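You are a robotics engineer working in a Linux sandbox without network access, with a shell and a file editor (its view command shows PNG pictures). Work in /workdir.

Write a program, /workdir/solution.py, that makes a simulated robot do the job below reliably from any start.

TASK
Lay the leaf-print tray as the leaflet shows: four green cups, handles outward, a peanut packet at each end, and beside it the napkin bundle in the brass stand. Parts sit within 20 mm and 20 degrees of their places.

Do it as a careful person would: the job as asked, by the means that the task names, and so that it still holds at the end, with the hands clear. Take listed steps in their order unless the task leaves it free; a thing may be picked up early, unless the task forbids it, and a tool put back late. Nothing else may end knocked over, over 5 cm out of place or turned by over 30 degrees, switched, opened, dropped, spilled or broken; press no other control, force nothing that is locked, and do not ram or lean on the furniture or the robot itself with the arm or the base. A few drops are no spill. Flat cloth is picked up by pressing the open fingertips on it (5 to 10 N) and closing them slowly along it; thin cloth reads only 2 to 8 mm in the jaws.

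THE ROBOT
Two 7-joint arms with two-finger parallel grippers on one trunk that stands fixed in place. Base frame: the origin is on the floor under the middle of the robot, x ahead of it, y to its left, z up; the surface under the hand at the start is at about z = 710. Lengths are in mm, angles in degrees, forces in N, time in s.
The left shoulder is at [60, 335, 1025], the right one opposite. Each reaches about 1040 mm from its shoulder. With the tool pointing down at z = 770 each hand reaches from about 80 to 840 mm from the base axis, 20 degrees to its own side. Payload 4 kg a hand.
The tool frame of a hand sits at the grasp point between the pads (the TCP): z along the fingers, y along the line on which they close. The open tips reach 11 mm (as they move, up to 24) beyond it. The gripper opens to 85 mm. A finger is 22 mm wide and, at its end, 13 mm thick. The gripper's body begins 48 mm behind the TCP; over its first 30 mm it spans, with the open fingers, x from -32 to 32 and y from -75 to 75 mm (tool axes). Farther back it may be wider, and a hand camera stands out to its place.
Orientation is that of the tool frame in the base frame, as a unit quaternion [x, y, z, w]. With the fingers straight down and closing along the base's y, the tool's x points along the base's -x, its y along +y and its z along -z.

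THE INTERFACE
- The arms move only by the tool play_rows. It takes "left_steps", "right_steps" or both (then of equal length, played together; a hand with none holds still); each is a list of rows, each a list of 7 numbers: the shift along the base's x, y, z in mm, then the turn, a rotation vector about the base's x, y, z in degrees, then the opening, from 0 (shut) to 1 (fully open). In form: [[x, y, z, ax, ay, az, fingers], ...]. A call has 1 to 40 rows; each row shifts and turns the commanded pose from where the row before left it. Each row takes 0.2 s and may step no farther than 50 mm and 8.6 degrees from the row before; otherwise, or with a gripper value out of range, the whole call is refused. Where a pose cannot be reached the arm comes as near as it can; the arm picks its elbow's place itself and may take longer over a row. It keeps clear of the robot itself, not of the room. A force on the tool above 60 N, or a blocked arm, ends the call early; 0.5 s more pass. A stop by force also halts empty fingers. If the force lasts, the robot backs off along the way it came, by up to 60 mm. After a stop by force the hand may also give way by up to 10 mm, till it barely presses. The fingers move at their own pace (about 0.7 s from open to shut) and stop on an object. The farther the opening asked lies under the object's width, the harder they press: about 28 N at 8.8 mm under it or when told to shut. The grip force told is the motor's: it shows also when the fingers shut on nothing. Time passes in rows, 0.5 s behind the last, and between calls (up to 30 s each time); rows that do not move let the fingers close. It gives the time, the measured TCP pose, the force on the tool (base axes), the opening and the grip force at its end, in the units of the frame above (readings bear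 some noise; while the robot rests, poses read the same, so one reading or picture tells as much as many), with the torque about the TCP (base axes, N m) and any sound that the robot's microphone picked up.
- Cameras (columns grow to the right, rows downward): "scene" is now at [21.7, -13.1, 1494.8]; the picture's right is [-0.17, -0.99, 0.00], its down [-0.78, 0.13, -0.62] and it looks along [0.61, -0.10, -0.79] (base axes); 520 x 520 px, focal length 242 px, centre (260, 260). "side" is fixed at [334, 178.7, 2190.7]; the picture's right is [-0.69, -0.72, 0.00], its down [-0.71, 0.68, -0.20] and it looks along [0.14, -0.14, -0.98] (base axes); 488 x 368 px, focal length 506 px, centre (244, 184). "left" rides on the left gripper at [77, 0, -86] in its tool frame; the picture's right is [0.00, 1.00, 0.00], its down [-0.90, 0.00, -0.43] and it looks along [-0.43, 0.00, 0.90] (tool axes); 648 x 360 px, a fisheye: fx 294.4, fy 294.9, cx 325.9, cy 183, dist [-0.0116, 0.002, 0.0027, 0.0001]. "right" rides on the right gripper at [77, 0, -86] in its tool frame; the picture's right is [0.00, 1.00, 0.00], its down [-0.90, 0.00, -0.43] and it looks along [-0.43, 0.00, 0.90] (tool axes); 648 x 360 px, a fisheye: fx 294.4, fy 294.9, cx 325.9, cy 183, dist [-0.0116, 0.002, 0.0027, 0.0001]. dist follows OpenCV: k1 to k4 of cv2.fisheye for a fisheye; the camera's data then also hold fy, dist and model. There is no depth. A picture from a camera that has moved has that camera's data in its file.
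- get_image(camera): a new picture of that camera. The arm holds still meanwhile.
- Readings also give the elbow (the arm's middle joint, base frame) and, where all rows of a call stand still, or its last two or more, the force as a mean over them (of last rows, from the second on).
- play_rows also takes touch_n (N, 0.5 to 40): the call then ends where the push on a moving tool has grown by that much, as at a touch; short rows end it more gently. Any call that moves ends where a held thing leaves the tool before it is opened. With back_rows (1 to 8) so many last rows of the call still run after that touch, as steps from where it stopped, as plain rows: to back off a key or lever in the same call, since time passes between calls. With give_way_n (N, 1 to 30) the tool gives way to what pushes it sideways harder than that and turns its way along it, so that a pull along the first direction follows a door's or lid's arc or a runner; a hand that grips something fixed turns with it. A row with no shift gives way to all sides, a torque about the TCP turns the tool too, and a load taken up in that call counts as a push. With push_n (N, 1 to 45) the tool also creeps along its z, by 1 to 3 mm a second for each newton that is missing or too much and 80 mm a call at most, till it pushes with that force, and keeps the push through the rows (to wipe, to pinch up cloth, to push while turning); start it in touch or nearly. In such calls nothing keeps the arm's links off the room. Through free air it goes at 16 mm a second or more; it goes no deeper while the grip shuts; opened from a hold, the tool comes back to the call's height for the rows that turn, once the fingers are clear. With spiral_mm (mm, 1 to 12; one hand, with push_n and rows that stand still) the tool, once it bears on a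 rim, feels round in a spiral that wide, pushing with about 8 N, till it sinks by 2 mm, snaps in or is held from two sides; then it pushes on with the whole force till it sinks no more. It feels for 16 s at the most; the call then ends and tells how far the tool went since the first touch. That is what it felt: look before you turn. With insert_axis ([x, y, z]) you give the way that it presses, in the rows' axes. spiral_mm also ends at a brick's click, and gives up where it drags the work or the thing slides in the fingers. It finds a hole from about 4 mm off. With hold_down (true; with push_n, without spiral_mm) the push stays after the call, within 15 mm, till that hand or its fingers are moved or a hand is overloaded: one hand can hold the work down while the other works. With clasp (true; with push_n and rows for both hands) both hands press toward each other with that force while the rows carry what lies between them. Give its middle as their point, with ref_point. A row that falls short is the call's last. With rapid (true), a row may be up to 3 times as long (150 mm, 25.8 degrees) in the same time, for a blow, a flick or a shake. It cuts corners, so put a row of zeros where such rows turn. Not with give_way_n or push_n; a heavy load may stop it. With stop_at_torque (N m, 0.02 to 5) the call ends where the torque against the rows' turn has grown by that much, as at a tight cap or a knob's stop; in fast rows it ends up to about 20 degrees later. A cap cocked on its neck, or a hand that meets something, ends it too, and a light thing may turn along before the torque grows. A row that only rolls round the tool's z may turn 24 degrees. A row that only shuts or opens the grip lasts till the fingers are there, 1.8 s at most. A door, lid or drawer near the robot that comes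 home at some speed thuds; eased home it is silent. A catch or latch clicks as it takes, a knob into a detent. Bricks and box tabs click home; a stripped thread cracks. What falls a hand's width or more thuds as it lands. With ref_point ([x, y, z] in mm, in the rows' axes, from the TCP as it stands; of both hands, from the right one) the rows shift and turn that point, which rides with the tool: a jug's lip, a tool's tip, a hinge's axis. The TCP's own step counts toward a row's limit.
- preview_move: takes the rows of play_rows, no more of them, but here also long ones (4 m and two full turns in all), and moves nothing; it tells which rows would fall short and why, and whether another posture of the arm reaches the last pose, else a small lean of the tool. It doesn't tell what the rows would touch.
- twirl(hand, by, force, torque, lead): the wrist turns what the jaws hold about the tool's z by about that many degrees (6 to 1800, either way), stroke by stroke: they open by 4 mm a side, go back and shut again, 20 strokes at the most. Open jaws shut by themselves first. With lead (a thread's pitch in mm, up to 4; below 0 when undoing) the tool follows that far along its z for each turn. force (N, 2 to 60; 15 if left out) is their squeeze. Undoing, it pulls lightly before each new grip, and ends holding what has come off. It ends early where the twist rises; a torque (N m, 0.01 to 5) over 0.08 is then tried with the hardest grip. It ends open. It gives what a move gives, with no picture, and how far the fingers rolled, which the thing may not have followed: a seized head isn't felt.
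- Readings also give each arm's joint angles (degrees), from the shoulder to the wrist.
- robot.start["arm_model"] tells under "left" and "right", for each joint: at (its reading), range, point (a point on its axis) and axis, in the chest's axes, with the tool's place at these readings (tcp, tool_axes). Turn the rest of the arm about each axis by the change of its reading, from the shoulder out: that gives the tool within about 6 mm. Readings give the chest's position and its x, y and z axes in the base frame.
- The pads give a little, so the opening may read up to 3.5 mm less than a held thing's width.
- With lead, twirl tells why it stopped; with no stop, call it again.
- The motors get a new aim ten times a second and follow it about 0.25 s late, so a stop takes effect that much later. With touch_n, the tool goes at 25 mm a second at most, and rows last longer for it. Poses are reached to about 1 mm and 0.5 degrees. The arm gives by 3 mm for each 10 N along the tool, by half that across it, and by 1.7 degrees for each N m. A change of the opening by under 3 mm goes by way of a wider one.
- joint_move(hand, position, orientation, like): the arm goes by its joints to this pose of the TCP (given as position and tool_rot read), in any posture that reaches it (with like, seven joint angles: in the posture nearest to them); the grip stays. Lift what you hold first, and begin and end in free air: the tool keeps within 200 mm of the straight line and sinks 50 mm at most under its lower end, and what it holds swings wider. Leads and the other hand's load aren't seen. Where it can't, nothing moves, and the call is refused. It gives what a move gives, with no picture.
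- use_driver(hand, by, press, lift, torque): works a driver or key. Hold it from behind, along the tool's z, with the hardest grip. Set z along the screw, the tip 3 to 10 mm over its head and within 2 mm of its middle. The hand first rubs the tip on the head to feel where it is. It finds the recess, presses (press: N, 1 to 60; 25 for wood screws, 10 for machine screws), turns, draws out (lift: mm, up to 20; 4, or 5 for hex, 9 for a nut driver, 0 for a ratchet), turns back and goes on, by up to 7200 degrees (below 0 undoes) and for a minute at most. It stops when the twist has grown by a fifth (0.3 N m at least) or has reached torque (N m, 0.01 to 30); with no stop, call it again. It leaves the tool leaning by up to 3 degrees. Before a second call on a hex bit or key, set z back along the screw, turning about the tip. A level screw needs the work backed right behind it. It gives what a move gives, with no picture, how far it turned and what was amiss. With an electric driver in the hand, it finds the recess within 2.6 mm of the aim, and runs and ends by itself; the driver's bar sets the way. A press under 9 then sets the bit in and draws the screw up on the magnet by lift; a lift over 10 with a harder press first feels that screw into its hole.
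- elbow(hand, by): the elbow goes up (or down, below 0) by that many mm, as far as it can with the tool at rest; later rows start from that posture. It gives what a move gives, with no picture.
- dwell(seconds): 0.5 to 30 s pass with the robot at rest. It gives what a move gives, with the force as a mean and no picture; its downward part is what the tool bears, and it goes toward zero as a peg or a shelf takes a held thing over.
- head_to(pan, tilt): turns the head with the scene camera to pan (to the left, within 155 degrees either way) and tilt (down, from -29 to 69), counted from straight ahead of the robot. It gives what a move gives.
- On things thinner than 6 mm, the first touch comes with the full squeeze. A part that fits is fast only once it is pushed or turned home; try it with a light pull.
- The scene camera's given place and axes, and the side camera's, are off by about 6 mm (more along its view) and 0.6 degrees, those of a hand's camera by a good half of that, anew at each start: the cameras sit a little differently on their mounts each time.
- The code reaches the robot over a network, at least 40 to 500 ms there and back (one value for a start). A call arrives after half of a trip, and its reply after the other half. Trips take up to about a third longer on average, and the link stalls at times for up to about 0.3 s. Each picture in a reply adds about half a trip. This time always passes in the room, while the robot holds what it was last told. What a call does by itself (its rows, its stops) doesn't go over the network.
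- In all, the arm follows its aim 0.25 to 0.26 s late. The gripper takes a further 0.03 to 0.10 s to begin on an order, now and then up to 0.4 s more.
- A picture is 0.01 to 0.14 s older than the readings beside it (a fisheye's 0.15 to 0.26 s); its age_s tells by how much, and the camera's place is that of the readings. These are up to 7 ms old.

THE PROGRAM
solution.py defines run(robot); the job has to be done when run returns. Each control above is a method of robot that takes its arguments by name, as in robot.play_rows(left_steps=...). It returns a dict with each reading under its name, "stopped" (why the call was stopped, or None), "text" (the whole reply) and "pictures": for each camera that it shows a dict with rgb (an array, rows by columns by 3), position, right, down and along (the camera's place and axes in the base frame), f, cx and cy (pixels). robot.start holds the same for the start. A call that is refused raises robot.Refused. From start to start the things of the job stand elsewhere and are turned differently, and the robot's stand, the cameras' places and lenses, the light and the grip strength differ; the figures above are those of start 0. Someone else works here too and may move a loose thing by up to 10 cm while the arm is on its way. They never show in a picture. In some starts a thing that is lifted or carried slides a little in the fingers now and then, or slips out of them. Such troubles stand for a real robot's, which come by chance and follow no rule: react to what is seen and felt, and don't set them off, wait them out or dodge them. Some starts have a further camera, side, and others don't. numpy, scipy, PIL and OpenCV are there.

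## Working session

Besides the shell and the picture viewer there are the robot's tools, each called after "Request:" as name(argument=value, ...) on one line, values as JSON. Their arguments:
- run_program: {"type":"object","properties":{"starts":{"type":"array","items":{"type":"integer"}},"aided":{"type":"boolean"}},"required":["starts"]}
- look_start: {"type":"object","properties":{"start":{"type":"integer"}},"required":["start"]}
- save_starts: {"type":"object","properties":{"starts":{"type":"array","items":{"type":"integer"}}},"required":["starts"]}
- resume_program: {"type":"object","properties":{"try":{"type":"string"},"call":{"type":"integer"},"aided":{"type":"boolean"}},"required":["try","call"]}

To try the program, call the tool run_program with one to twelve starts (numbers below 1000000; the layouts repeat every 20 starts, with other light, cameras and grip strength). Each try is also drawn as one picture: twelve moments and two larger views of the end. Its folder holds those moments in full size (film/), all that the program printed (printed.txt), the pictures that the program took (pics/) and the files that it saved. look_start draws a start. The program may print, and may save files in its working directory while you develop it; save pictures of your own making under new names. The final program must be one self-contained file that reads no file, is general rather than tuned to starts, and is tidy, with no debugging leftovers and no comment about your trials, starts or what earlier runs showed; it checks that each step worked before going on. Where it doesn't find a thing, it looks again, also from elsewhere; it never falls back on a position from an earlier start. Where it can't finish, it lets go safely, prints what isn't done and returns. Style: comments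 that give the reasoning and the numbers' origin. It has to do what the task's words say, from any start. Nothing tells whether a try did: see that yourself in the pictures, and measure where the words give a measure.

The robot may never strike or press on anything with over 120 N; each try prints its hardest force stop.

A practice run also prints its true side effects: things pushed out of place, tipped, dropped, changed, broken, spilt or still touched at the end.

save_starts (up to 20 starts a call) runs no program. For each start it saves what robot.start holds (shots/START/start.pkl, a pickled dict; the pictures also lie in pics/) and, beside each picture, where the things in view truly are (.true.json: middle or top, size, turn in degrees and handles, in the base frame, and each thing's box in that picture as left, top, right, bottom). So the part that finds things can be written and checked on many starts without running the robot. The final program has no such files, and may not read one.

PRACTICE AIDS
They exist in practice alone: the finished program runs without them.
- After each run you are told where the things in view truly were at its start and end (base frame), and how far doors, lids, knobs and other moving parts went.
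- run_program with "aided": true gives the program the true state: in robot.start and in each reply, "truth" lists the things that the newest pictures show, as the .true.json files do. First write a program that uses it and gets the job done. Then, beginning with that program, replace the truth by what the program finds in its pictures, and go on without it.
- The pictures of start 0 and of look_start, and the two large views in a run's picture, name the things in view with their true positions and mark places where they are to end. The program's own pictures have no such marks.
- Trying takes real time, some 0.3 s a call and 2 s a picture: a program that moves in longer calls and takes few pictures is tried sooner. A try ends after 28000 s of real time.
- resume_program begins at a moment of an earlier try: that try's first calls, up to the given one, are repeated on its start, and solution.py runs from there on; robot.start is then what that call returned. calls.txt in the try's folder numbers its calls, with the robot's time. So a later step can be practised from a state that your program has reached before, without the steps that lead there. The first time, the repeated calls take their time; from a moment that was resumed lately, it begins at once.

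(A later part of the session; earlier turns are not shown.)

View /workdir/tmp/s0_side.png

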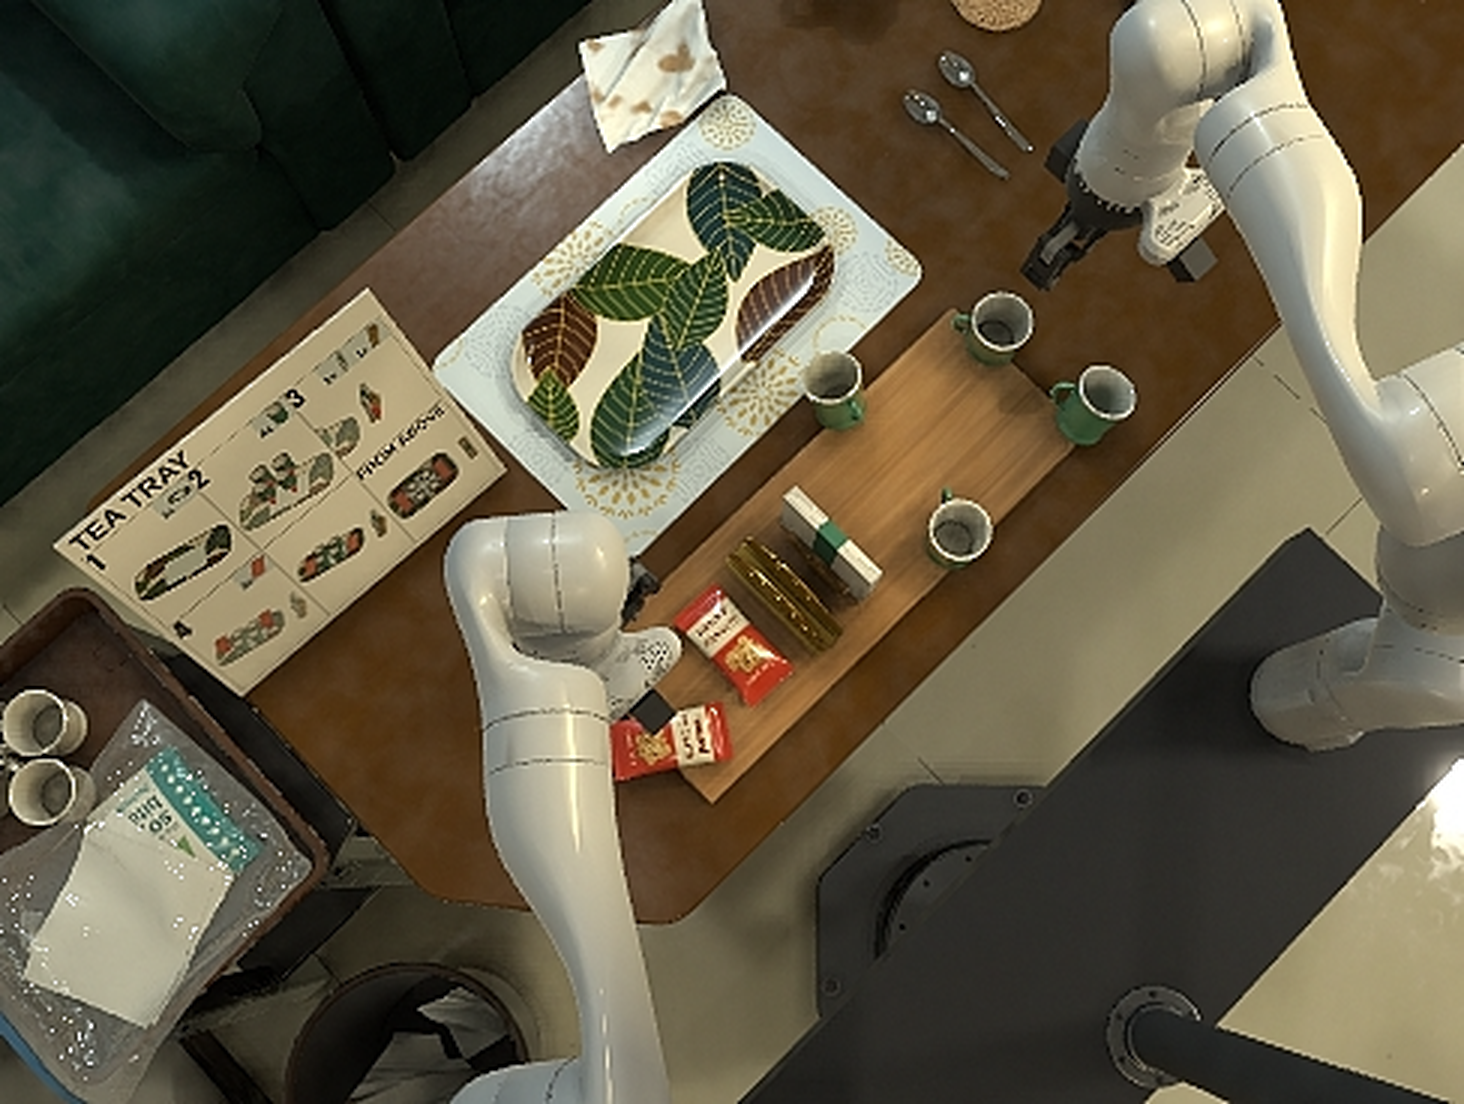

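View /workdir/tmp/s0_left.png

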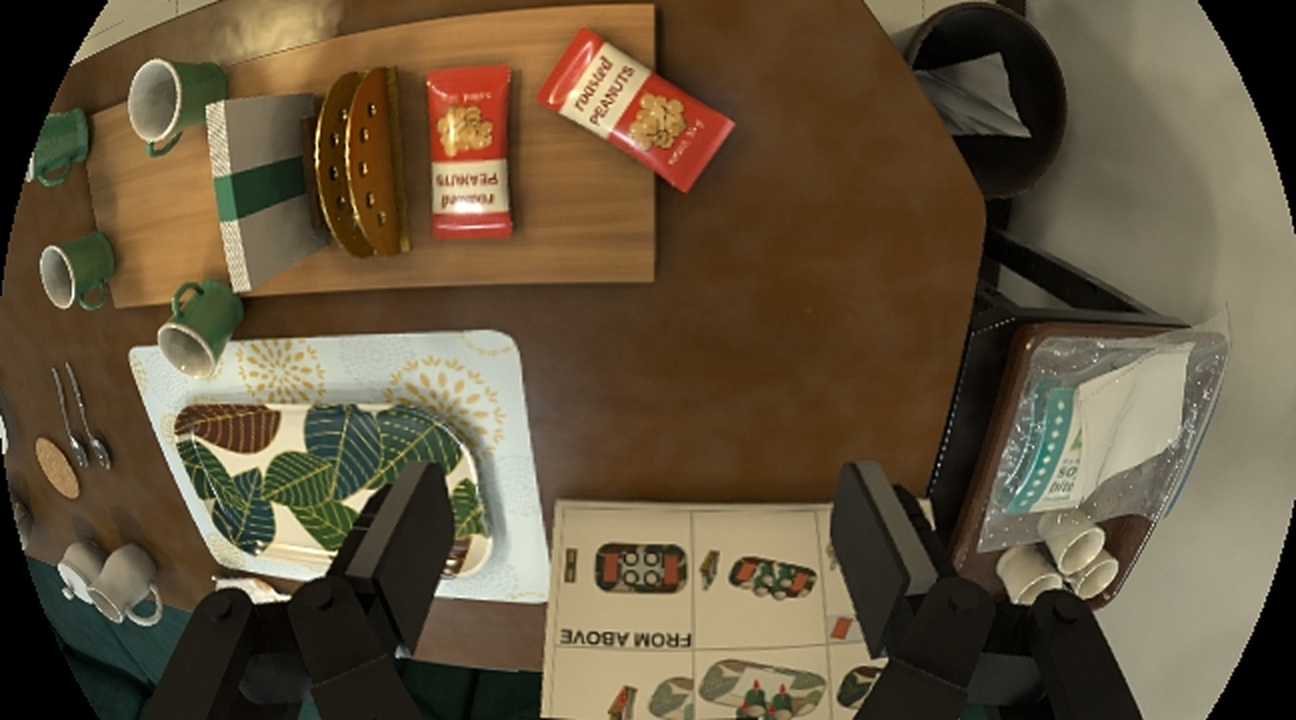

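Request:
look_start(start=1)

```text
clock: 0.0
left_position: [524.7, 142.1, 1031.9]
left_tool_rot: [0.0, 1.0, 0.0, 0.0]
left_force: [0.2, 0.2, -0.4]
left_moment: [0.01, -0.02, 0.03]
left_gripper_width: 85.3
left_finger_force: 0.2
left_joint angles: [-1.1, 32.8, -41.5, 72.4, 21.3, 82.4, 141.5]
left_elbow: [285.4, 340.5, 1381.9]
right_position: [479.0, -321.3, 1023.2]
right_tool_rot: [0.0, 1.0, 0.0, 0.001]
right_force: [0.3, 0.7, -0.1]
right_moment: [-0.01, -0.02, 0.01]
right_gripper_width: 84.9
right_finger_force: 0.0
right_joint angles: [-41.3, 30.3, -67.0, 89.8, 28.3, 78.7, 151.5]
right_elbow: [208.7, -472.8, 1390.7]
chest position: [-0.1, 0.0, 1024.8]
chest axes: [[1.0, 0.0, 0.0], [0.0, 1.0, 0.0], [0.0, 0.0, 1.0]]
head pan, tilt: [-20.0, 62.2]
pictures: runs/002_start1/pics/000_scene.png, runs/002_start1/pics/000_right.png, runs/002_start1/pics/000_left.png, runs/002_start1/pics/000_side.png
```

```bash
cd /workdir; python3 -c "
from PIL import Image
W=Image.new('RGB',(5*400,4*330))
for i in range(20):
    im=Image.open(f'shots/{i}/pics/000_side.png')
    W.paste(im.resize((400,302),Image.LANCZOS),((i%5)*400,(i//5)*330))
W.save('tmp/all_side.png')
W=Image.new('RGB',(5*400,4*400))
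for i in range(20):
    im=Image.open(f'shots/{i}/pics/000_scene.png')
    W.paste(im.crop((60,60,460,460)),((i%5)*400,(i//5)*400))
W.save('tmp/all_scene.png')
"
```

```text
(no output)
```

View /workdir/runs/002_start1/pics/000_side.png

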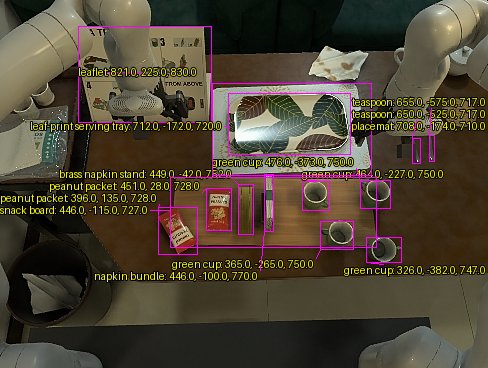

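View /workdir/tmp/all_scene.png

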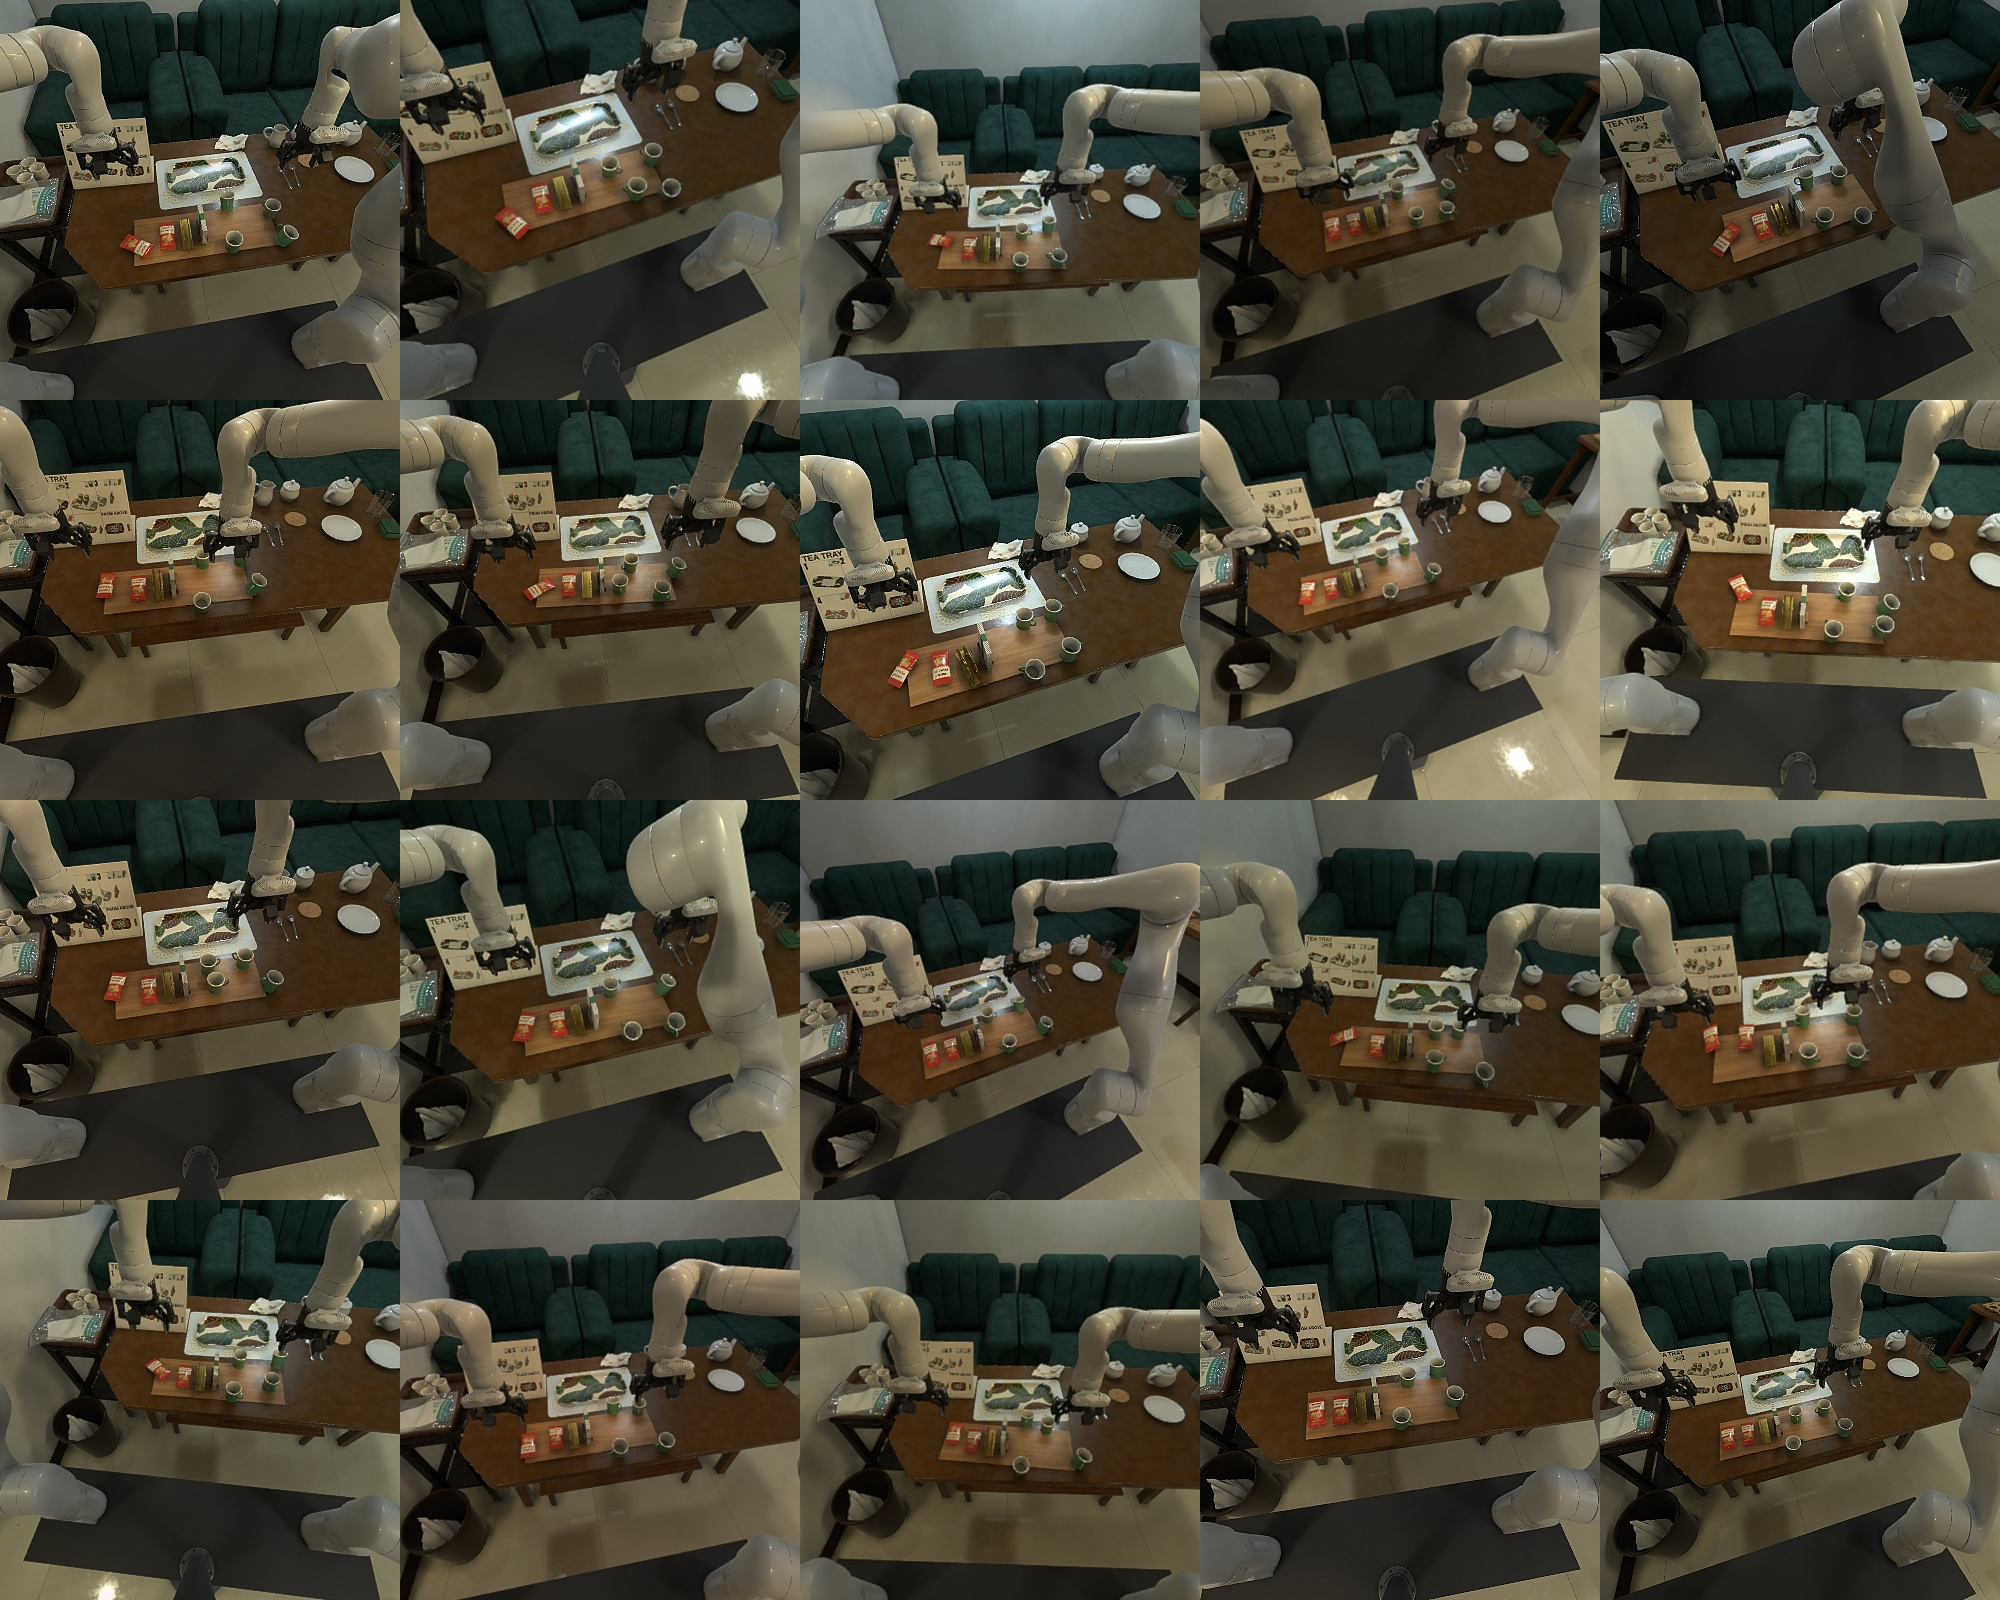

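```bash
cd /workdir; mkdir -p dev; cat > dev/base.py <<'EOF'
import numpy as np, cv2, pickle, math
from scipy.spatial.transform import Rotation as Rot
DOWN = np.diag([-1., 1., -1.])
def Rz(a): return Rot.from_euler('z', a, degrees=True).as_matrix()
def Ry(a): return Rot.from_euler('y', a, degrees=True).as_matrix()
def Rx(a): return Rot.from_euler('x', a, degrees=True).as_matrix()
CAM = np.array([77., 0, -86])
class Bot:
    def __init__(s, robot):
        s.r = robot; s.last = robot.start; s.grip = {'left': 1., 'right': 1.}
    def pose(s, h):
        return np.array(s.last[h + '_position'], float), Rot.from_quat(s.last[h + '_tool_rot']).as_matrix()
    def rows(s, h, p, R, g=None, step=40., turn=8.):
        p0, R0 = s.pose(h)
        if g is not None: s.grip[h] = g
        d = np.array(p, float) - p0; rv = Rot.from_matrix(R @ R0.T).as_rotvec(degrees=True)
        n = max(1, math.ceil(np.linalg.norm(d) / step), math.ceil(np.linalg.norm(rv) / turn))
        return [[*map(float, d / n), *map(float, rv / n), s.grip[h]]] * n
    def move(s, h, p, R, g=None, step=40., turn=8., **kw):
        rows = s.rows(h, p, R, g, step, turn)
        for i in range(0, len(rows), 40):
            s.last = s.r.play_rows(**{h + '_steps': rows[i:i + 40]}, **kw)
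            if s.last['stopped']: print('stopped', s.last['stopped']); break
        p1, R1 = s.pose(h)
        print(h, 'to', np.round(p), 'err', np.round(p1 - p, 1), round(float(np.degrees(Rot.from_matrix(R1 @ R.T).magnitude())), 1), s.last[h + '_joint angles'])
        return s.last
    def pic(s, cam):
        s.last = s.r.get_image(camera=cam)
        return s.last['pictures'][cam]
EOF
cat > dev/e1.py <<'EOF'
def run(robot):
    b = Bot(robot)
    print(robot.start.get('truth'))
    r = robot.play_rows(left_steps=[[0,0,0,0,0,0,1]])
    print(r.keys(), r['text'], list(r['pictures']))
    b.last = r
    R = Ry(-45) @ DOWN
    for cam in [(600, 225, 960), (640, 140, 900), (640,225,900), (640, 310, 900), (660, 310, 950), (660, 225, 950), (660, 140, 950)]:
        p = np.array(cam, float) - R @ CAM
        b.move('left', p, R)
        b.pic('left')
    print(b.last['text'])
    print(robot.preview_move(left_steps=[[400,0,0,0,0,0,1]]))
EOF
cat dev/base.py dev/e1.py > solution.py; python3 -c "
exec(open('dev/base.py').read())
R = Ry(-45) @ DOWN
print(R, R@CAM, R@np.array([-.43,0,.9]))"
```

```text
[[-0.70710678  0.          0.70710678]
 [ 0.          1.          0.        ]
 [-0.70710678  0.         -0.70710678]] [-115.25840533    0.            6.36396103] [ 0.94045202  0.         -0.33234019]
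```

Request:
run_program(starts=[1], aided=true)

```text
start 1: the program crashed; ended at 4 s after 3 calls; force stops 0; side effects: none; picture: runs/003_start1/film.png
truly, at the start (base frame, mm): green cup middle [464.0, -227.0, 750.0], turned -133.0 degrees; green cup middle [476.0, -373.0, 750.0], turned 49.0 degrees; green cup middle [365.0, -265.0, 750.0], turned 74.0 degrees; green cup middle [326.0, -382.0, 747.0], turned -87.0 degrees; peanut packet middle [396.0, 135.0, 728.0], turned 120.0 degrees; peanut packet middle [451.0, 28.0, 728.0], turned -94.0 degrees; brass napkin stand middle [449.0, -42.0, 752.0], turned -2.0 degrees; napkin bundle middle [446.0, -100.0, 770.0], turned -2.0 degrees; snack board middle [446.0, -115.0, 727.0], turned -92.0 degrees; leaflet middle [821.0, 225.0, 830.0], turned -91.0 degrees; placemat middle [708.0, -174.0, 710.0]; leaf-print serving tray middle [712.0, -172.0, 720.0], turned -88.0 degrees; teaspoon middle [650.0, -525.0, 717.0], turned 5.0 degrees; teaspoon middle [655.0, -575.0, 717.0], turned -4.0 degrees
truly, at the end (base frame, mm): green cup middle [464.0, -227.0, 750.0], turned -133.0 degrees; green cup middle [476.0, -373.0, 750.0], turned 49.0 degrees; green cup middle [365.0, -265.0, 750.0], turned 74.0 degrees; green cup middle [326.0, -382.0, 747.0], turned -87.0 degrees; peanut packet middle [396.0, 135.0, 728.0], turned 120.0 degrees; peanut packet middle [451.0, 28.0, 728.0], turned -94.0 degrees; brass napkin stand middle [449.0, -42.0, 752.0], turned -2.0 degrees; napkin bundle middle [446.0, -100.0, 770.0], turned -2.0 degrees; leaflet middle [821.0, 225.0, 830.0], turned -91.0 degrees; snack packet middle [661.0, 527.0, 743.0], turned 89.0 degrees; snack board middle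 [446.0, -115.0, 727.0], turned -92.0 degrees; snack packet middle [661.0, 526.0, 724.0], turned 90.0 degrees; tea cup middle [824.0, 555.0, 743.0], turned 80.0 degrees; placemat middle [708.0, -174.0, 710.0]; leaf-print serving tray middle [712.0, -172.0, 720.0], turned -88.0 degrees; teaspoon middle [650.0, -525.0, 717.0], turned 5.0 degrees
 'centre': [650.0, -525.0, 717.0], 'size': [140.0, 29.0, 14.0], 'yaw': 5.0, 'tilt': 0, 'foot_top_z': [710.0, 724.0], 'handles': [[631.0, -527.0, 717.0]]}, {'name': 'teaspoon', 'centre': [655.0, -575.0, 717.0], 'size': [140.0, 29.0, 14.0], 'yaw': -4.0, 'tilt': 0, 'foot_top_z': [710.0, 724.0], 'handles': [[636.0, -574.0, 717.0]]}]
dict_keys(['stopped', 'text', 'clock', 'left_position', 'left_tool_rot', 'left_force', 'left_mean force', 'left_moment', 'left_gripper_width', 'left_finger_force', 'left_joint angles', 'left_elbow', 'right_position', 'right_tool_rot', 'right_force', 'right_mean force', 'right_moment', 'right_gripper_width', 'right_finger_force', 'right_joint angles', 'right_elbow', "left joints allow a turn about the tool's z of", 'chest position', 'chest axes', 'head pan, tilt', 'truth', 'pictures']) clock: 1.3
left_position: [524.7, 142.1, 1031.9]
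left_tool_rot: [0.0, 1.0, 0.0, 0.0]
left_force: [-0.1, 0.4, -0.9]
left_mean force: [-0.17, -0.02, -0.08]
left_moment: [0.03, -0.02, 0.02]
left_gripper_width: 85.3
left_finger_force: 0.2
left_joint angles: [-1.1, 32.8, -41.5, 72.4, 21.3, 82.4, 141.5]
left_elbow: [285.4, 340.5, 1381.9]
right_position: [479.0, -321.2, 1023.1]
right_tool_rot: [0.0, 1.0, 0.0, 0.001]
right_force: [-0.3, -0.2, -0.1]
right_mean force: [0.03, 0.05, 0.19]
right_moment: [-0.05, 0.01, -0.02]
right_gripper_width: 84.9
right_finger_force: 0.1
right_joint angles: [-41.3, 30.3, -67.0, 89.8, 28.3, 78.7, 151.5]
right_elbow: [208.7, -472.8, 1390.7]
left joints allow a turn about the tool's z of: [60.0, -360.0]
chest position: [-0.1, 0.0, 1024.8]
chest axes: [[1.0, 0.0, 0.0], [0.0, 1.0, 0.0], [0.0, 0.0, 1.0]]
head pan, tilt: [-20.0, 62.2] []
left to [715. 225. 954.] err [-0.5 -0.4 -0.6] 0.5 [11.1, 31.2, -3.3, 101.2, 72.6, 11.4, 98.6]
Traceback (most recent call last):
  File "solution.py", line 39, in run
    b.move('left', p, R)
    ~~~~~~^^^^^^^^^^^^^^
  File "solution.py", line 20, in move
    rows = s.rows(h, p, R, g, step, turn)
  File "solution.py", line 14, in rows
    p0, R0 = s.pose(h)
             ~~~~~~^^^
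  File "solution.py", line 12, in pose
    return np.array(s.last[h + '_position'], float), Rot.from_quat(s.last[h + '_tool_rot']).as_matrix()
                    ~~~~~~^^^^^^^^^^^^^^^^^
KeyError: 'left_position'
```

```bash
cd /workdir; python3 - <<'EOF'
s=open('dev/base.py').read()
s=s.replace("""        s.last = s.r.get_image(camera=cam)
        return s.last['pictures'][cam]""","""        s.lastpic = s.r.get_image(camera=cam)
        return s.lastpic['pictures'][cam]""")
open('dev/base.py','w').write(s)
s=open('dev/e1.py').read()
s=s.replace("    print(robot.start.get('truth'))\n","").replace("    print(r.keys(), r['text'], list(r['pictures']))\n","").replace("print(b.last['text'])","print(b.lastpic.keys(), b.lastpic['text'])")
open('dev/e1.py','w').write(s)
EOF
cat dev/base.py dev/e1.py > solution.py; ls runs/003_start1 runs/003_start1/pics
```

```text
runs/003_start1:
calls.txt
film
film.png
pics
printed.txt
solution.py

runs/003_start1/pics:
000_left.json
000_left.png
000_right.json
000_right.png
000_scene.json
000_scene.png
000_side.json
000_side.png
003_left.json
003_left.png
```

Request:
run_program(starts=[1], aided=true)

```text
start 1: the program ran to its end; ended at 13 s after 16 calls; force stops 0; side effects: none; picture: runs/004_start1/film.png
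truly, at the start (base frame, mm): green cup middle [464.0, -227.0, 750.0], turned -133.0 degrees; green cup middle [476.0, -373.0, 750.0], turned 49.0 degrees; green cup middle [365.0, -265.0, 750.0], turned 74.0 degrees; green cup middle [326.0, -382.0, 747.0], turned -87.0 degrees; peanut packet middle [396.0, 135.0, 728.0], turned 120.0 degrees; peanut packet middle [451.0, 28.0, 728.0], turned -94.0 degrees; brass napkin stand middle [449.0, -42.0, 752.0], turned -2.0 degrees; napkin bundle middle [446.0, -100.0, 770.0], turned -2.0 degrees; snack board middle [446.0, -115.0, 727.0], turned -92.0 degrees; leaflet middle [821.0, 225.0, 830.0], turned -91.0 degrees; placemat middle [708.0, -174.0, 710.0]; leaf-print serving tray middle [712.0, -172.0, 720.0], turned -88.0 degrees; teaspoon middle [650.0, -525.0, 717.0], turned 5.0 degrees; teaspoon middle [655.0, -575.0, 717.0], turned -4.0 degrees
truly, at the end (base frame, mm): green cup middle [464.0, -227.0, 750.0], turned -133.0 degrees; green cup middle [476.0, -373.0, 750.0], turned 49.0 degrees; green cup middle [365.0, -265.0, 750.0], turned 74.0 degrees; green cup middle [326.0, -382.0, 747.0], turned -87.0 degrees; peanut packet middle [396.0, 135.0, 728.0], turned 120.0 degrees; peanut packet middle [451.0, 28.0, 728.0], turned -94.0 degrees; brass napkin stand middle [449.0, -42.0, 752.0], turned -2.0 degrees; napkin bundle middle [446.0, -100.0, 770.0], turned -2.0 degrees; leaflet middle [821.0, 225.0, 830.0], turned -91.0 degrees; snack board middle [446.0, -115.0, 727.0], turned -92.0 degrees; leaf-print serving tray middle [712.0, -172.0, 720.0], turned -88.0 degrees; placemat middle [708.0, -174.0, 710.0]; teaspoon middle [650.0, -525.0, 717.0], turned 5.0 degrees; teaspoon middle [655.0, -575.0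, 717.0], turned -4.0 degrees; snack packet middle [661.0, 527.0, 743.0], turned 89.0 degrees
ear posture reaches the last pose from here)', 'left hand would fall short': 'row 1 (row 1: joint 4 at its end (1 is at the shoulder); short by 198.0 mm and 0.0 degrees; no clear posture reaches the last pose from here)', 'truth': [{'name': 'green cup', 'centre': [464.0, -227.0, 750.0], 'size': [78.0, 58.0, 63.0], 'yaw': -133.0, 'tilt': 0, 'foot_top_z': [718.0, 781.0]}, {'name': 'green cup', 'centre': [476.0, -373.0, 750.0], 'size': [78.0, 58.0, 63.0], 'yaw': 49.0, 'tilt': 0, 'foot_top_z': [718.0, 781.0]}, {'name': 'green cup', 'centre': [365.0, -265.0, 750.0], 'size': [78.0, 58.0, 63.0], 'yaw': 74.0, 'tilt': 0, 'foot_top_z': [718.0, 781.0]}, {'name': 'green cup', 'centre': [326.0, -382.0, 747.0], 'size': [78.0, 58.0, 63.0], 'yaw': -87.0, 'tilt': 15, 'foot_top_z': [708.0, 786.0]}, {'name': 'peanut packet', 'centre': [396.0, 135.0, 728.0], 'size': [56.0, 115.0, 19.0], 'yaw': 120.0, 'tilt': 0, 'foot_top_z': [718.0, 737.0]}, {'name': 'peanut packet', 'centre': [451.0, 28.0, 728.0], 'size': [56.0, 115.0, 19.0], 'yaw': -94.0, 'tilt': 0, 'foot_top_z': [718.0, 737.0]}, {'name': 'brass napkin stand', 'centre': [449.0, -42.0, 752.0], 'size': [132.0, 38.0, 68.0], 'yaw': -2.0, 'tilt': 0, 'foot_top_z': [718.0, 786.0]}, {'name': 'napkin bundle', 'centre': [446.0, -100.0, 770.0], 'size': [115.0, 15.0, 105.0], 'yaw': -2.0, 'tilt': 0, 'foot_top_z': [718.0, 823.0]}, {'name': 'leaflet', 'centre': [821.0, 225.0, 830.0], 'size': [340.0, 178.0, 239.0], 'yaw': -91.0, 'tilt': 0, 'foot_top_z': [710.0, 949.0]}, {'name': 'snack board', 'centre': [446.0, -115.0, 727.0], 'size': [530.0, 190.0, 34.0], 'yaw': -92.0, 'tilt': 0, 'foot_top_z': [710.0, 744.0]}, {'name': 'leaf-print serving tray', 'centre': [712.0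, -172.0, 720.0], 'size': [345.0, 195.0, 17.0], 'yaw': -88.0, 'tilt': 0, 'foot_top_z': [711.0, 728.0]}, {'name': 'placemat', 'centre': [708.0, -174.0, 710.0], 'corners': [[853.0, -387.0, 710.0], [845.0, 43.0, 710.0], [562.0, 38.0, 710.0], [570.0, -392.0, 710.0]], 'top_z': 710.0}, {'name': 'teaspoon', 'centre': [650.0, -525.0, 717.0], 'size': [140.0, 29.0, 14.0], 'yaw': 5.0, 'tilt': 0, 'foot_top_z': [710.0, 724.0], 'handles': [[631.0, -527.0, 717.0]]}, {'name': 'teaspoon', 'centre': [655.0, -575.0, 717.0], 'size': [140.0, 29.0, 14.0], 'yaw': -4.0, 'tilt': 0, 'foot_top_z': [710.0, 724.0], 'handles': [[636.0, -574.0, 717.0]]}, {'name': 'snack packet', 'centre': [661.0, 527.0, 743.0], 'size': [100.0, 135.0, 19.0], 'yaw': 89.0, 'tilt': 0, 'foot_top_z': [733.0, 753.0]}], 'pictures': {}}
```

```bash
cd /workdir; cut -c1-300 runs/004_start1/printed.txt; cat runs/004_start1/calls.txt | cut -c1-200; python3 -c "
from PIL import Image
import glob
fs=sorted(glob.glob('runs/004_start1/pics/0*_left.png'))[1:]
print(fs)
W=Image.new('RGB',(648*3,360*3))
for i,f in enumerate(fs):
    W.paste(Image.open(f).rotate(180),((i%3)*648,(i//3)*360))
W.save('tmp/a.png')
"
```

```text
left to [715. 225. 954.] err [-0.5 -0.4 -0.6] 0.5 [11.1, 31.2, -3.3, 101.2, 72.6, 11.4, 98.6]
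left to [755. 140. 894.] err [ 0.7 -0.6  0.4] 0.6 [26.0, 43.2, 6.9, 91.4, 75.5, 11.8, 86.8]
left to [755. 225. 894.] err [0.7 0.2 1. ] 0.2 [25.2, 41.7, 20.5, 96.7, 80.1, -2.9, 83.7]
left to [755. 310. 894.] err [0.7 0.6 0.6] 0.3 [22.4, 42.6, 31.8, 99.3, 75.1, -16.8, 91.8]
left to [775. 310. 944.] err [-0.7  0.4 -0.6] 0.4 [25.8, 40.9, 38.3, 93.7, 99.0, -20.1, 66.2]
left to [775. 225. 944.] err [-0.7 -0.7 -0. ] 0.3 [38.2, 43.8, 44.4, 91.4, 107.5, -18.9, 48.3]
left to [775. 140. 944.] err [-0.7  0.7 -0.4] 0.4 [50.1, 50.0, 54.6, 85.7, 115.7, -24.3, 28.2]
dict_keys(['stopped', 'text', 'taken', 'truth', 'pictures']) taken
{'stopped': None, 'text': 'left hand would fall short: row 1 (row 1: joint 4 at its end (1 is at the shoulder); short by 198.0 mm and 0.0 degrees; no clear posture reaches the last pose from here)', 'left hand would fall short': 'row 1 (row 1: joint 4 at its end (1 is at the shoulder); short by 198.
1 1.3 s play_rows
2 3.5 s play_rows
3 3.6 s get_image
4 5.0 s play_rows
5 5.1 s get_image
6 6.4 s play_rows
7 6.5 s get_image
8 7.8 s play_rows
9 7.9 s get_image
10 9.1 s play_rows
11 9.2 s get_image
12 11.2 s play_rows
13 11.3 s get_image
14 12.7 s play_rows
15 12.8 s get_image
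16 12.9 s preview_move
['runs/004_start1/pics/003_left.png', 'runs/004_start1/pics/005_left.png', 'runs/004_start1/pics/008_left.png', 'runs/004_start1/pics/010_left.png', 'runs/004_start1/pics/012_left.png', 'runs/004_start1/pics/015_left.png', 'runs/004_start1/pics/017_left.png']
```

View /workdir/tmp/a.png

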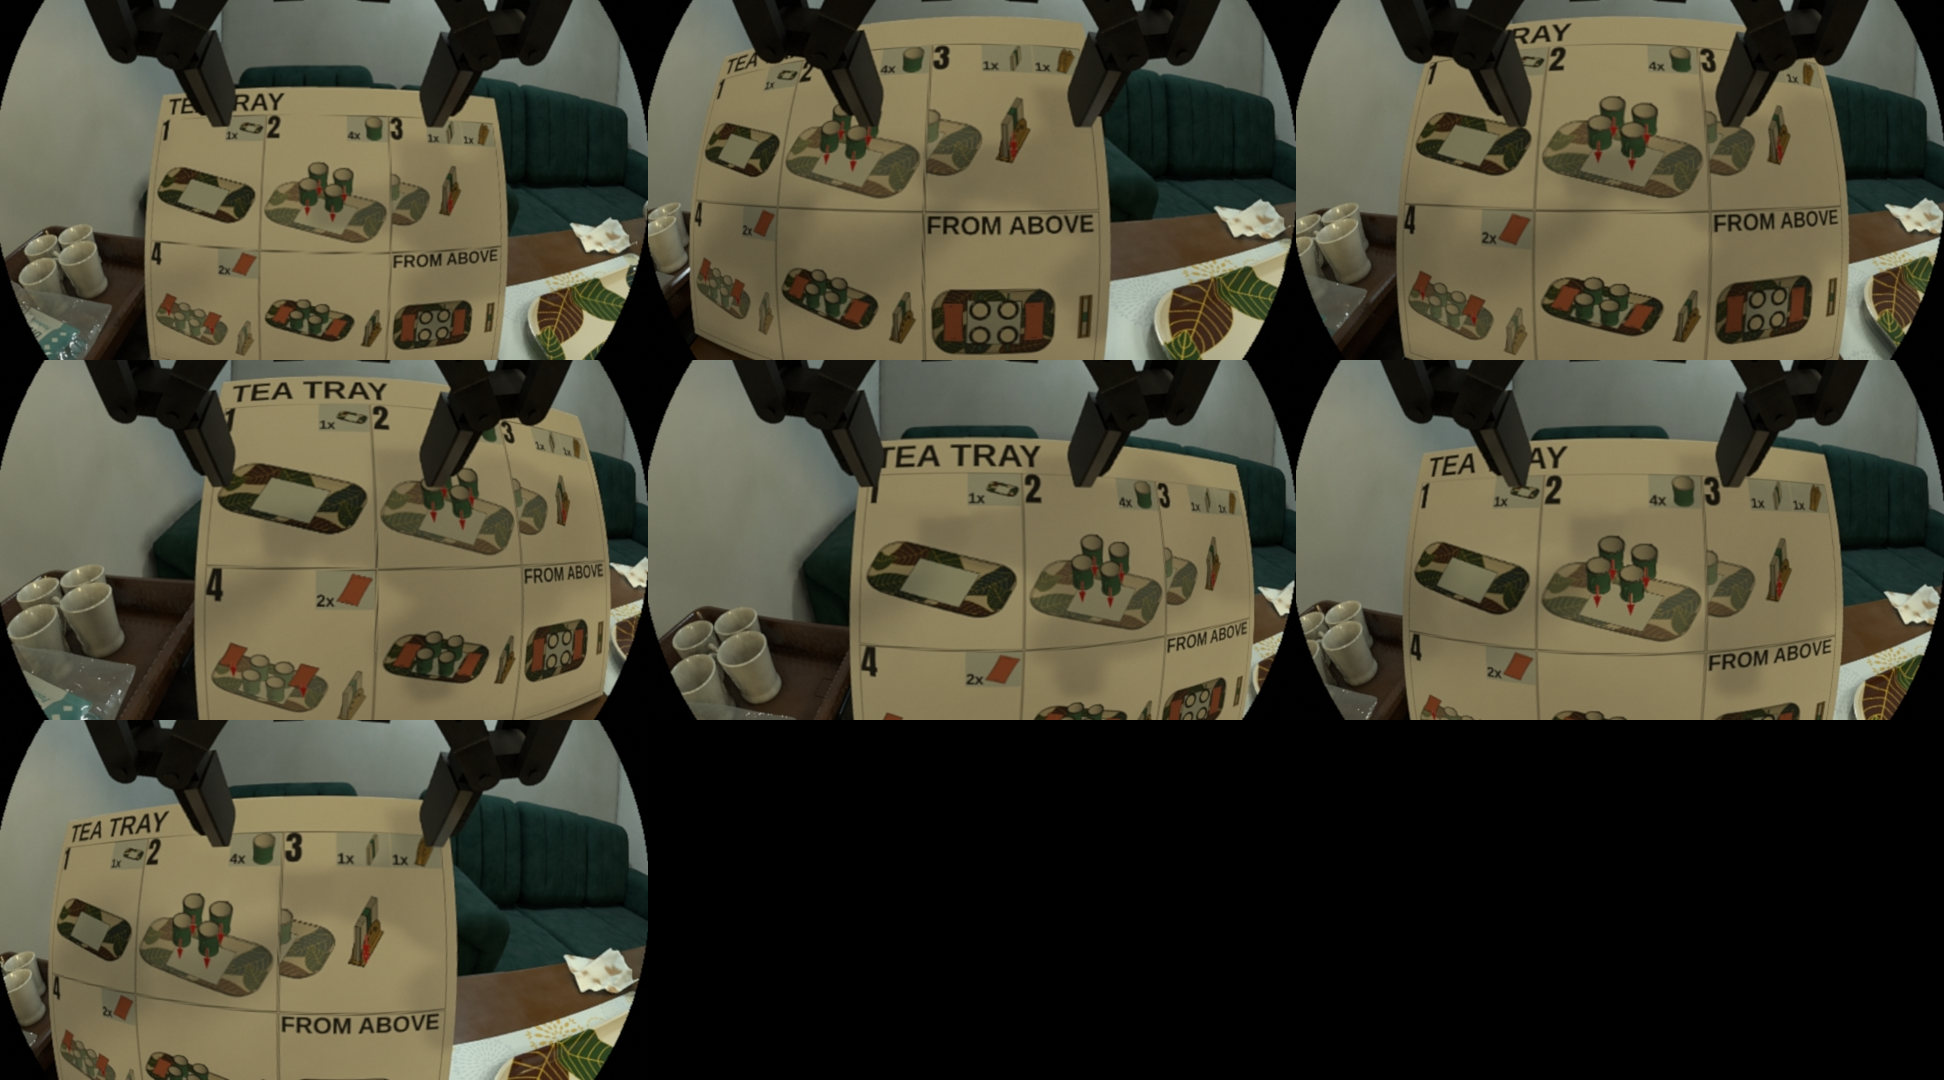

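```bash
cd /workdir; cat > dev/cam.py <<'EOF'
import numpy as np, cv2, json
from PIL import Image
def load(f):
    d = json.load(open(f.replace('.png', '.json')))
    d = {k: (np.array(v) if isinstance(v, list) else v) for k, v in d.items()}
    d['rgb'] = np.array(Image.open(f).convert('RGB'))
    return d
def project(c, P):
    P = np.asarray(P, float) - c['position']
    x, y, z = P @ c['right'], P @ c['down'], P @ c['along']
    if c.get('model') == 'fisheye':
        r = np.hypot(x, y) + 1e-9; t = np.arctan2(r, z); k = c['dist']; t2 = t * t
        s = t * (1 + t2 * (k[0] + t2 * (k[1] + t2 * (k[2] + t2 * k[3])))) / r
    else: s = 1 / z
    return np.stack([c['cx'] + c['f'] * x * s, c['cy'] + c.get('fy', c['f']) * y * s], -1)
def rays(c, uv):
    uv = np.asarray(uv, float)
    x, y = (uv[..., 0] - c['cx']) / c['f'], (uv[..., 1] - c['cy']) / c.get('fy', c['f'])
    if c.get('model') == 'fisheye':
        r = np.hypot(x, y) + 1e-9; t = r.copy(); k = c['dist']
        for _ in range(8):
            t2 = t * t; t = r / (1 + t2 * (k[0] + t2 * (k[1] + t2 * (k[2] + t2 * k[3]))))
        x, y, z = x / r * np.sin(t), y / r * np.sin(t), np.cos(t)
    else: z = np.ones_like(x)
    d = x[..., None] * c['right'] + y[..., None] * c['down'] + z[..., None] * c['along']
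    return d / np.linalg.norm(d, axis=-1, keepdims=True)
def onplane(c, uv, z):
    d = rays(c, uv); return c['position'] + d * ((z - c['position'][2]) / d[..., 2])[..., None]
def tri(cs, uvs):
    A = np.zeros((3, 3)); b = np.zeros(3)
    for c, uv in zip(cs, uvs):
        d = rays(c, np.array(uv, float)); M = np.eye(3) - np.outer(d, d); A += M; b += M @ c['position']
    return np.linalg.solve(A, b)
def rectify(c, o, ex, ey, w, h, k, interp=cv2.INTER_CUBIC):
    u, v = np.meshgrid(np.arange(int(w * k)) / k, np.arange(int(h * k)) / k)
    uv = project(c, np.asarray(o) + u[..., None] * np.asarray(ex) + v[..., None] * np.asarray(ey)).astype(np.float32)
    return cv2.remap(c['rgb'], uv[..., 0], uv[..., 1], interp)
EOF
python3 - <<'EOF'
import sys; sys.path.insert(0,'dev')
from cam import *
import glob
fs=sorted(glob.glob('runs/004_start1/pics/0*_left.png'))[1:]
cs=[load(f) for f in fs]
sift=cv2.SIFT_create()
kd=[sift.detectAndCompute(cv2.cvtColor(c['rgb'],cv2.COLOR_RGB2GRAY),None) for c in cs]
pts=[]
for i,j in [(1,2),(2,3),(4,5),(5,6),(0,2),(2,5),(1,6)]:
    for m,n in cv2.BFMatcher().knnMatch(kd[i][1],kd[j][1],k=2):
        if m.distance<.7*n.distance:
            a,b=kd[i][0][m.queryIdx].pt,kd[j][0][m.trainIdx].pt
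            P=tri([cs[i],cs[j]],[a,b])
            if np.linalg.norm(project(cs[i],P)-a)<1.5 and 60<P[1]<390 and 700<P[0]<900 and 710<P[2]<950: pts.append(P)
pts=np.array(pts); print(len(pts))
w=np.ones(len(pts),bool)
for it in range(6):
    A=np.c_[np.ones(len(pts)),pts[:,1]-225,pts[:,2]-710]; co=np.linalg.lstsq(A[w],pts[w,0],rcond=None)[0]; r=A@co-pts[:,0]; w=abs(r)<max(2,2*r[w].std())
print(co,w.sum(),r[w].std(),np.degrees(np.arctan(co[2])))
EOF
```

```text
1261
[7.34547626e+02 2.62452340e-02 5.71576499e-01] 1044 1.5245368354103428 29.75127021743737
```

```bash
cd /workdir; cat > dev/e1.py <<'EOF'
def run(robot):
    b = Bot(robot)
    R = Ry(-55) @ DOWN
    n = np.array([-.866, 0, .5]); up = np.array([.5, 0, .866])
    def cam(y, s, d): return np.array([734.5 + .026 * (y - 225), y, 710]) + up * s + n * d
    b.move('left', cam(120, 100, 170) - R @ CAM, R)
    for y, s in [(120, 50), (105, 40), (135, 42), (112, 35), (128, 45), (95, 38), (225, 45), (330, 45), (330, 160), (225, 160), (115, 160)]:
        b.move('left', cam(y, s, 114) - R @ CAM, R)
        robot.dwell(seconds=.5)
        b.pic('left')
    b.move('left', (600, 150, 1000), DOWN)
    b.move('right', (479, -500, 1023), DOWN)
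    for p, R in [((449, -42, 860), DOWN), ((470, -100, 880), DOWN), ((449, -30, 850), Rz(-90) @ DOWN), ((449, -60, 870), Rz(-90) @ Ry(-15) @ DOWN), ((420, 100, 850), DOWN)]:
        b.move('left', p, R); robot.dwell(seconds=.5); b.pic('left')
    b.move('left', (500, 250, 1000), DOWN)
    for p, R in [((400, -320, 900), DOWN), ((350, -382, 840), DOWN), ((490, -373, 840), DOWN), ((449, -140, 870), Rz(90) @ Ry(-15) @ DOWN),((700, -172, 900), DOWN)]:
        b.move('right', p, R); robot.dwell(seconds=.5); b.pic('right')
EOF
cat dev/base.py dev/e1.py > solution.py
```

```text
(no output)
```

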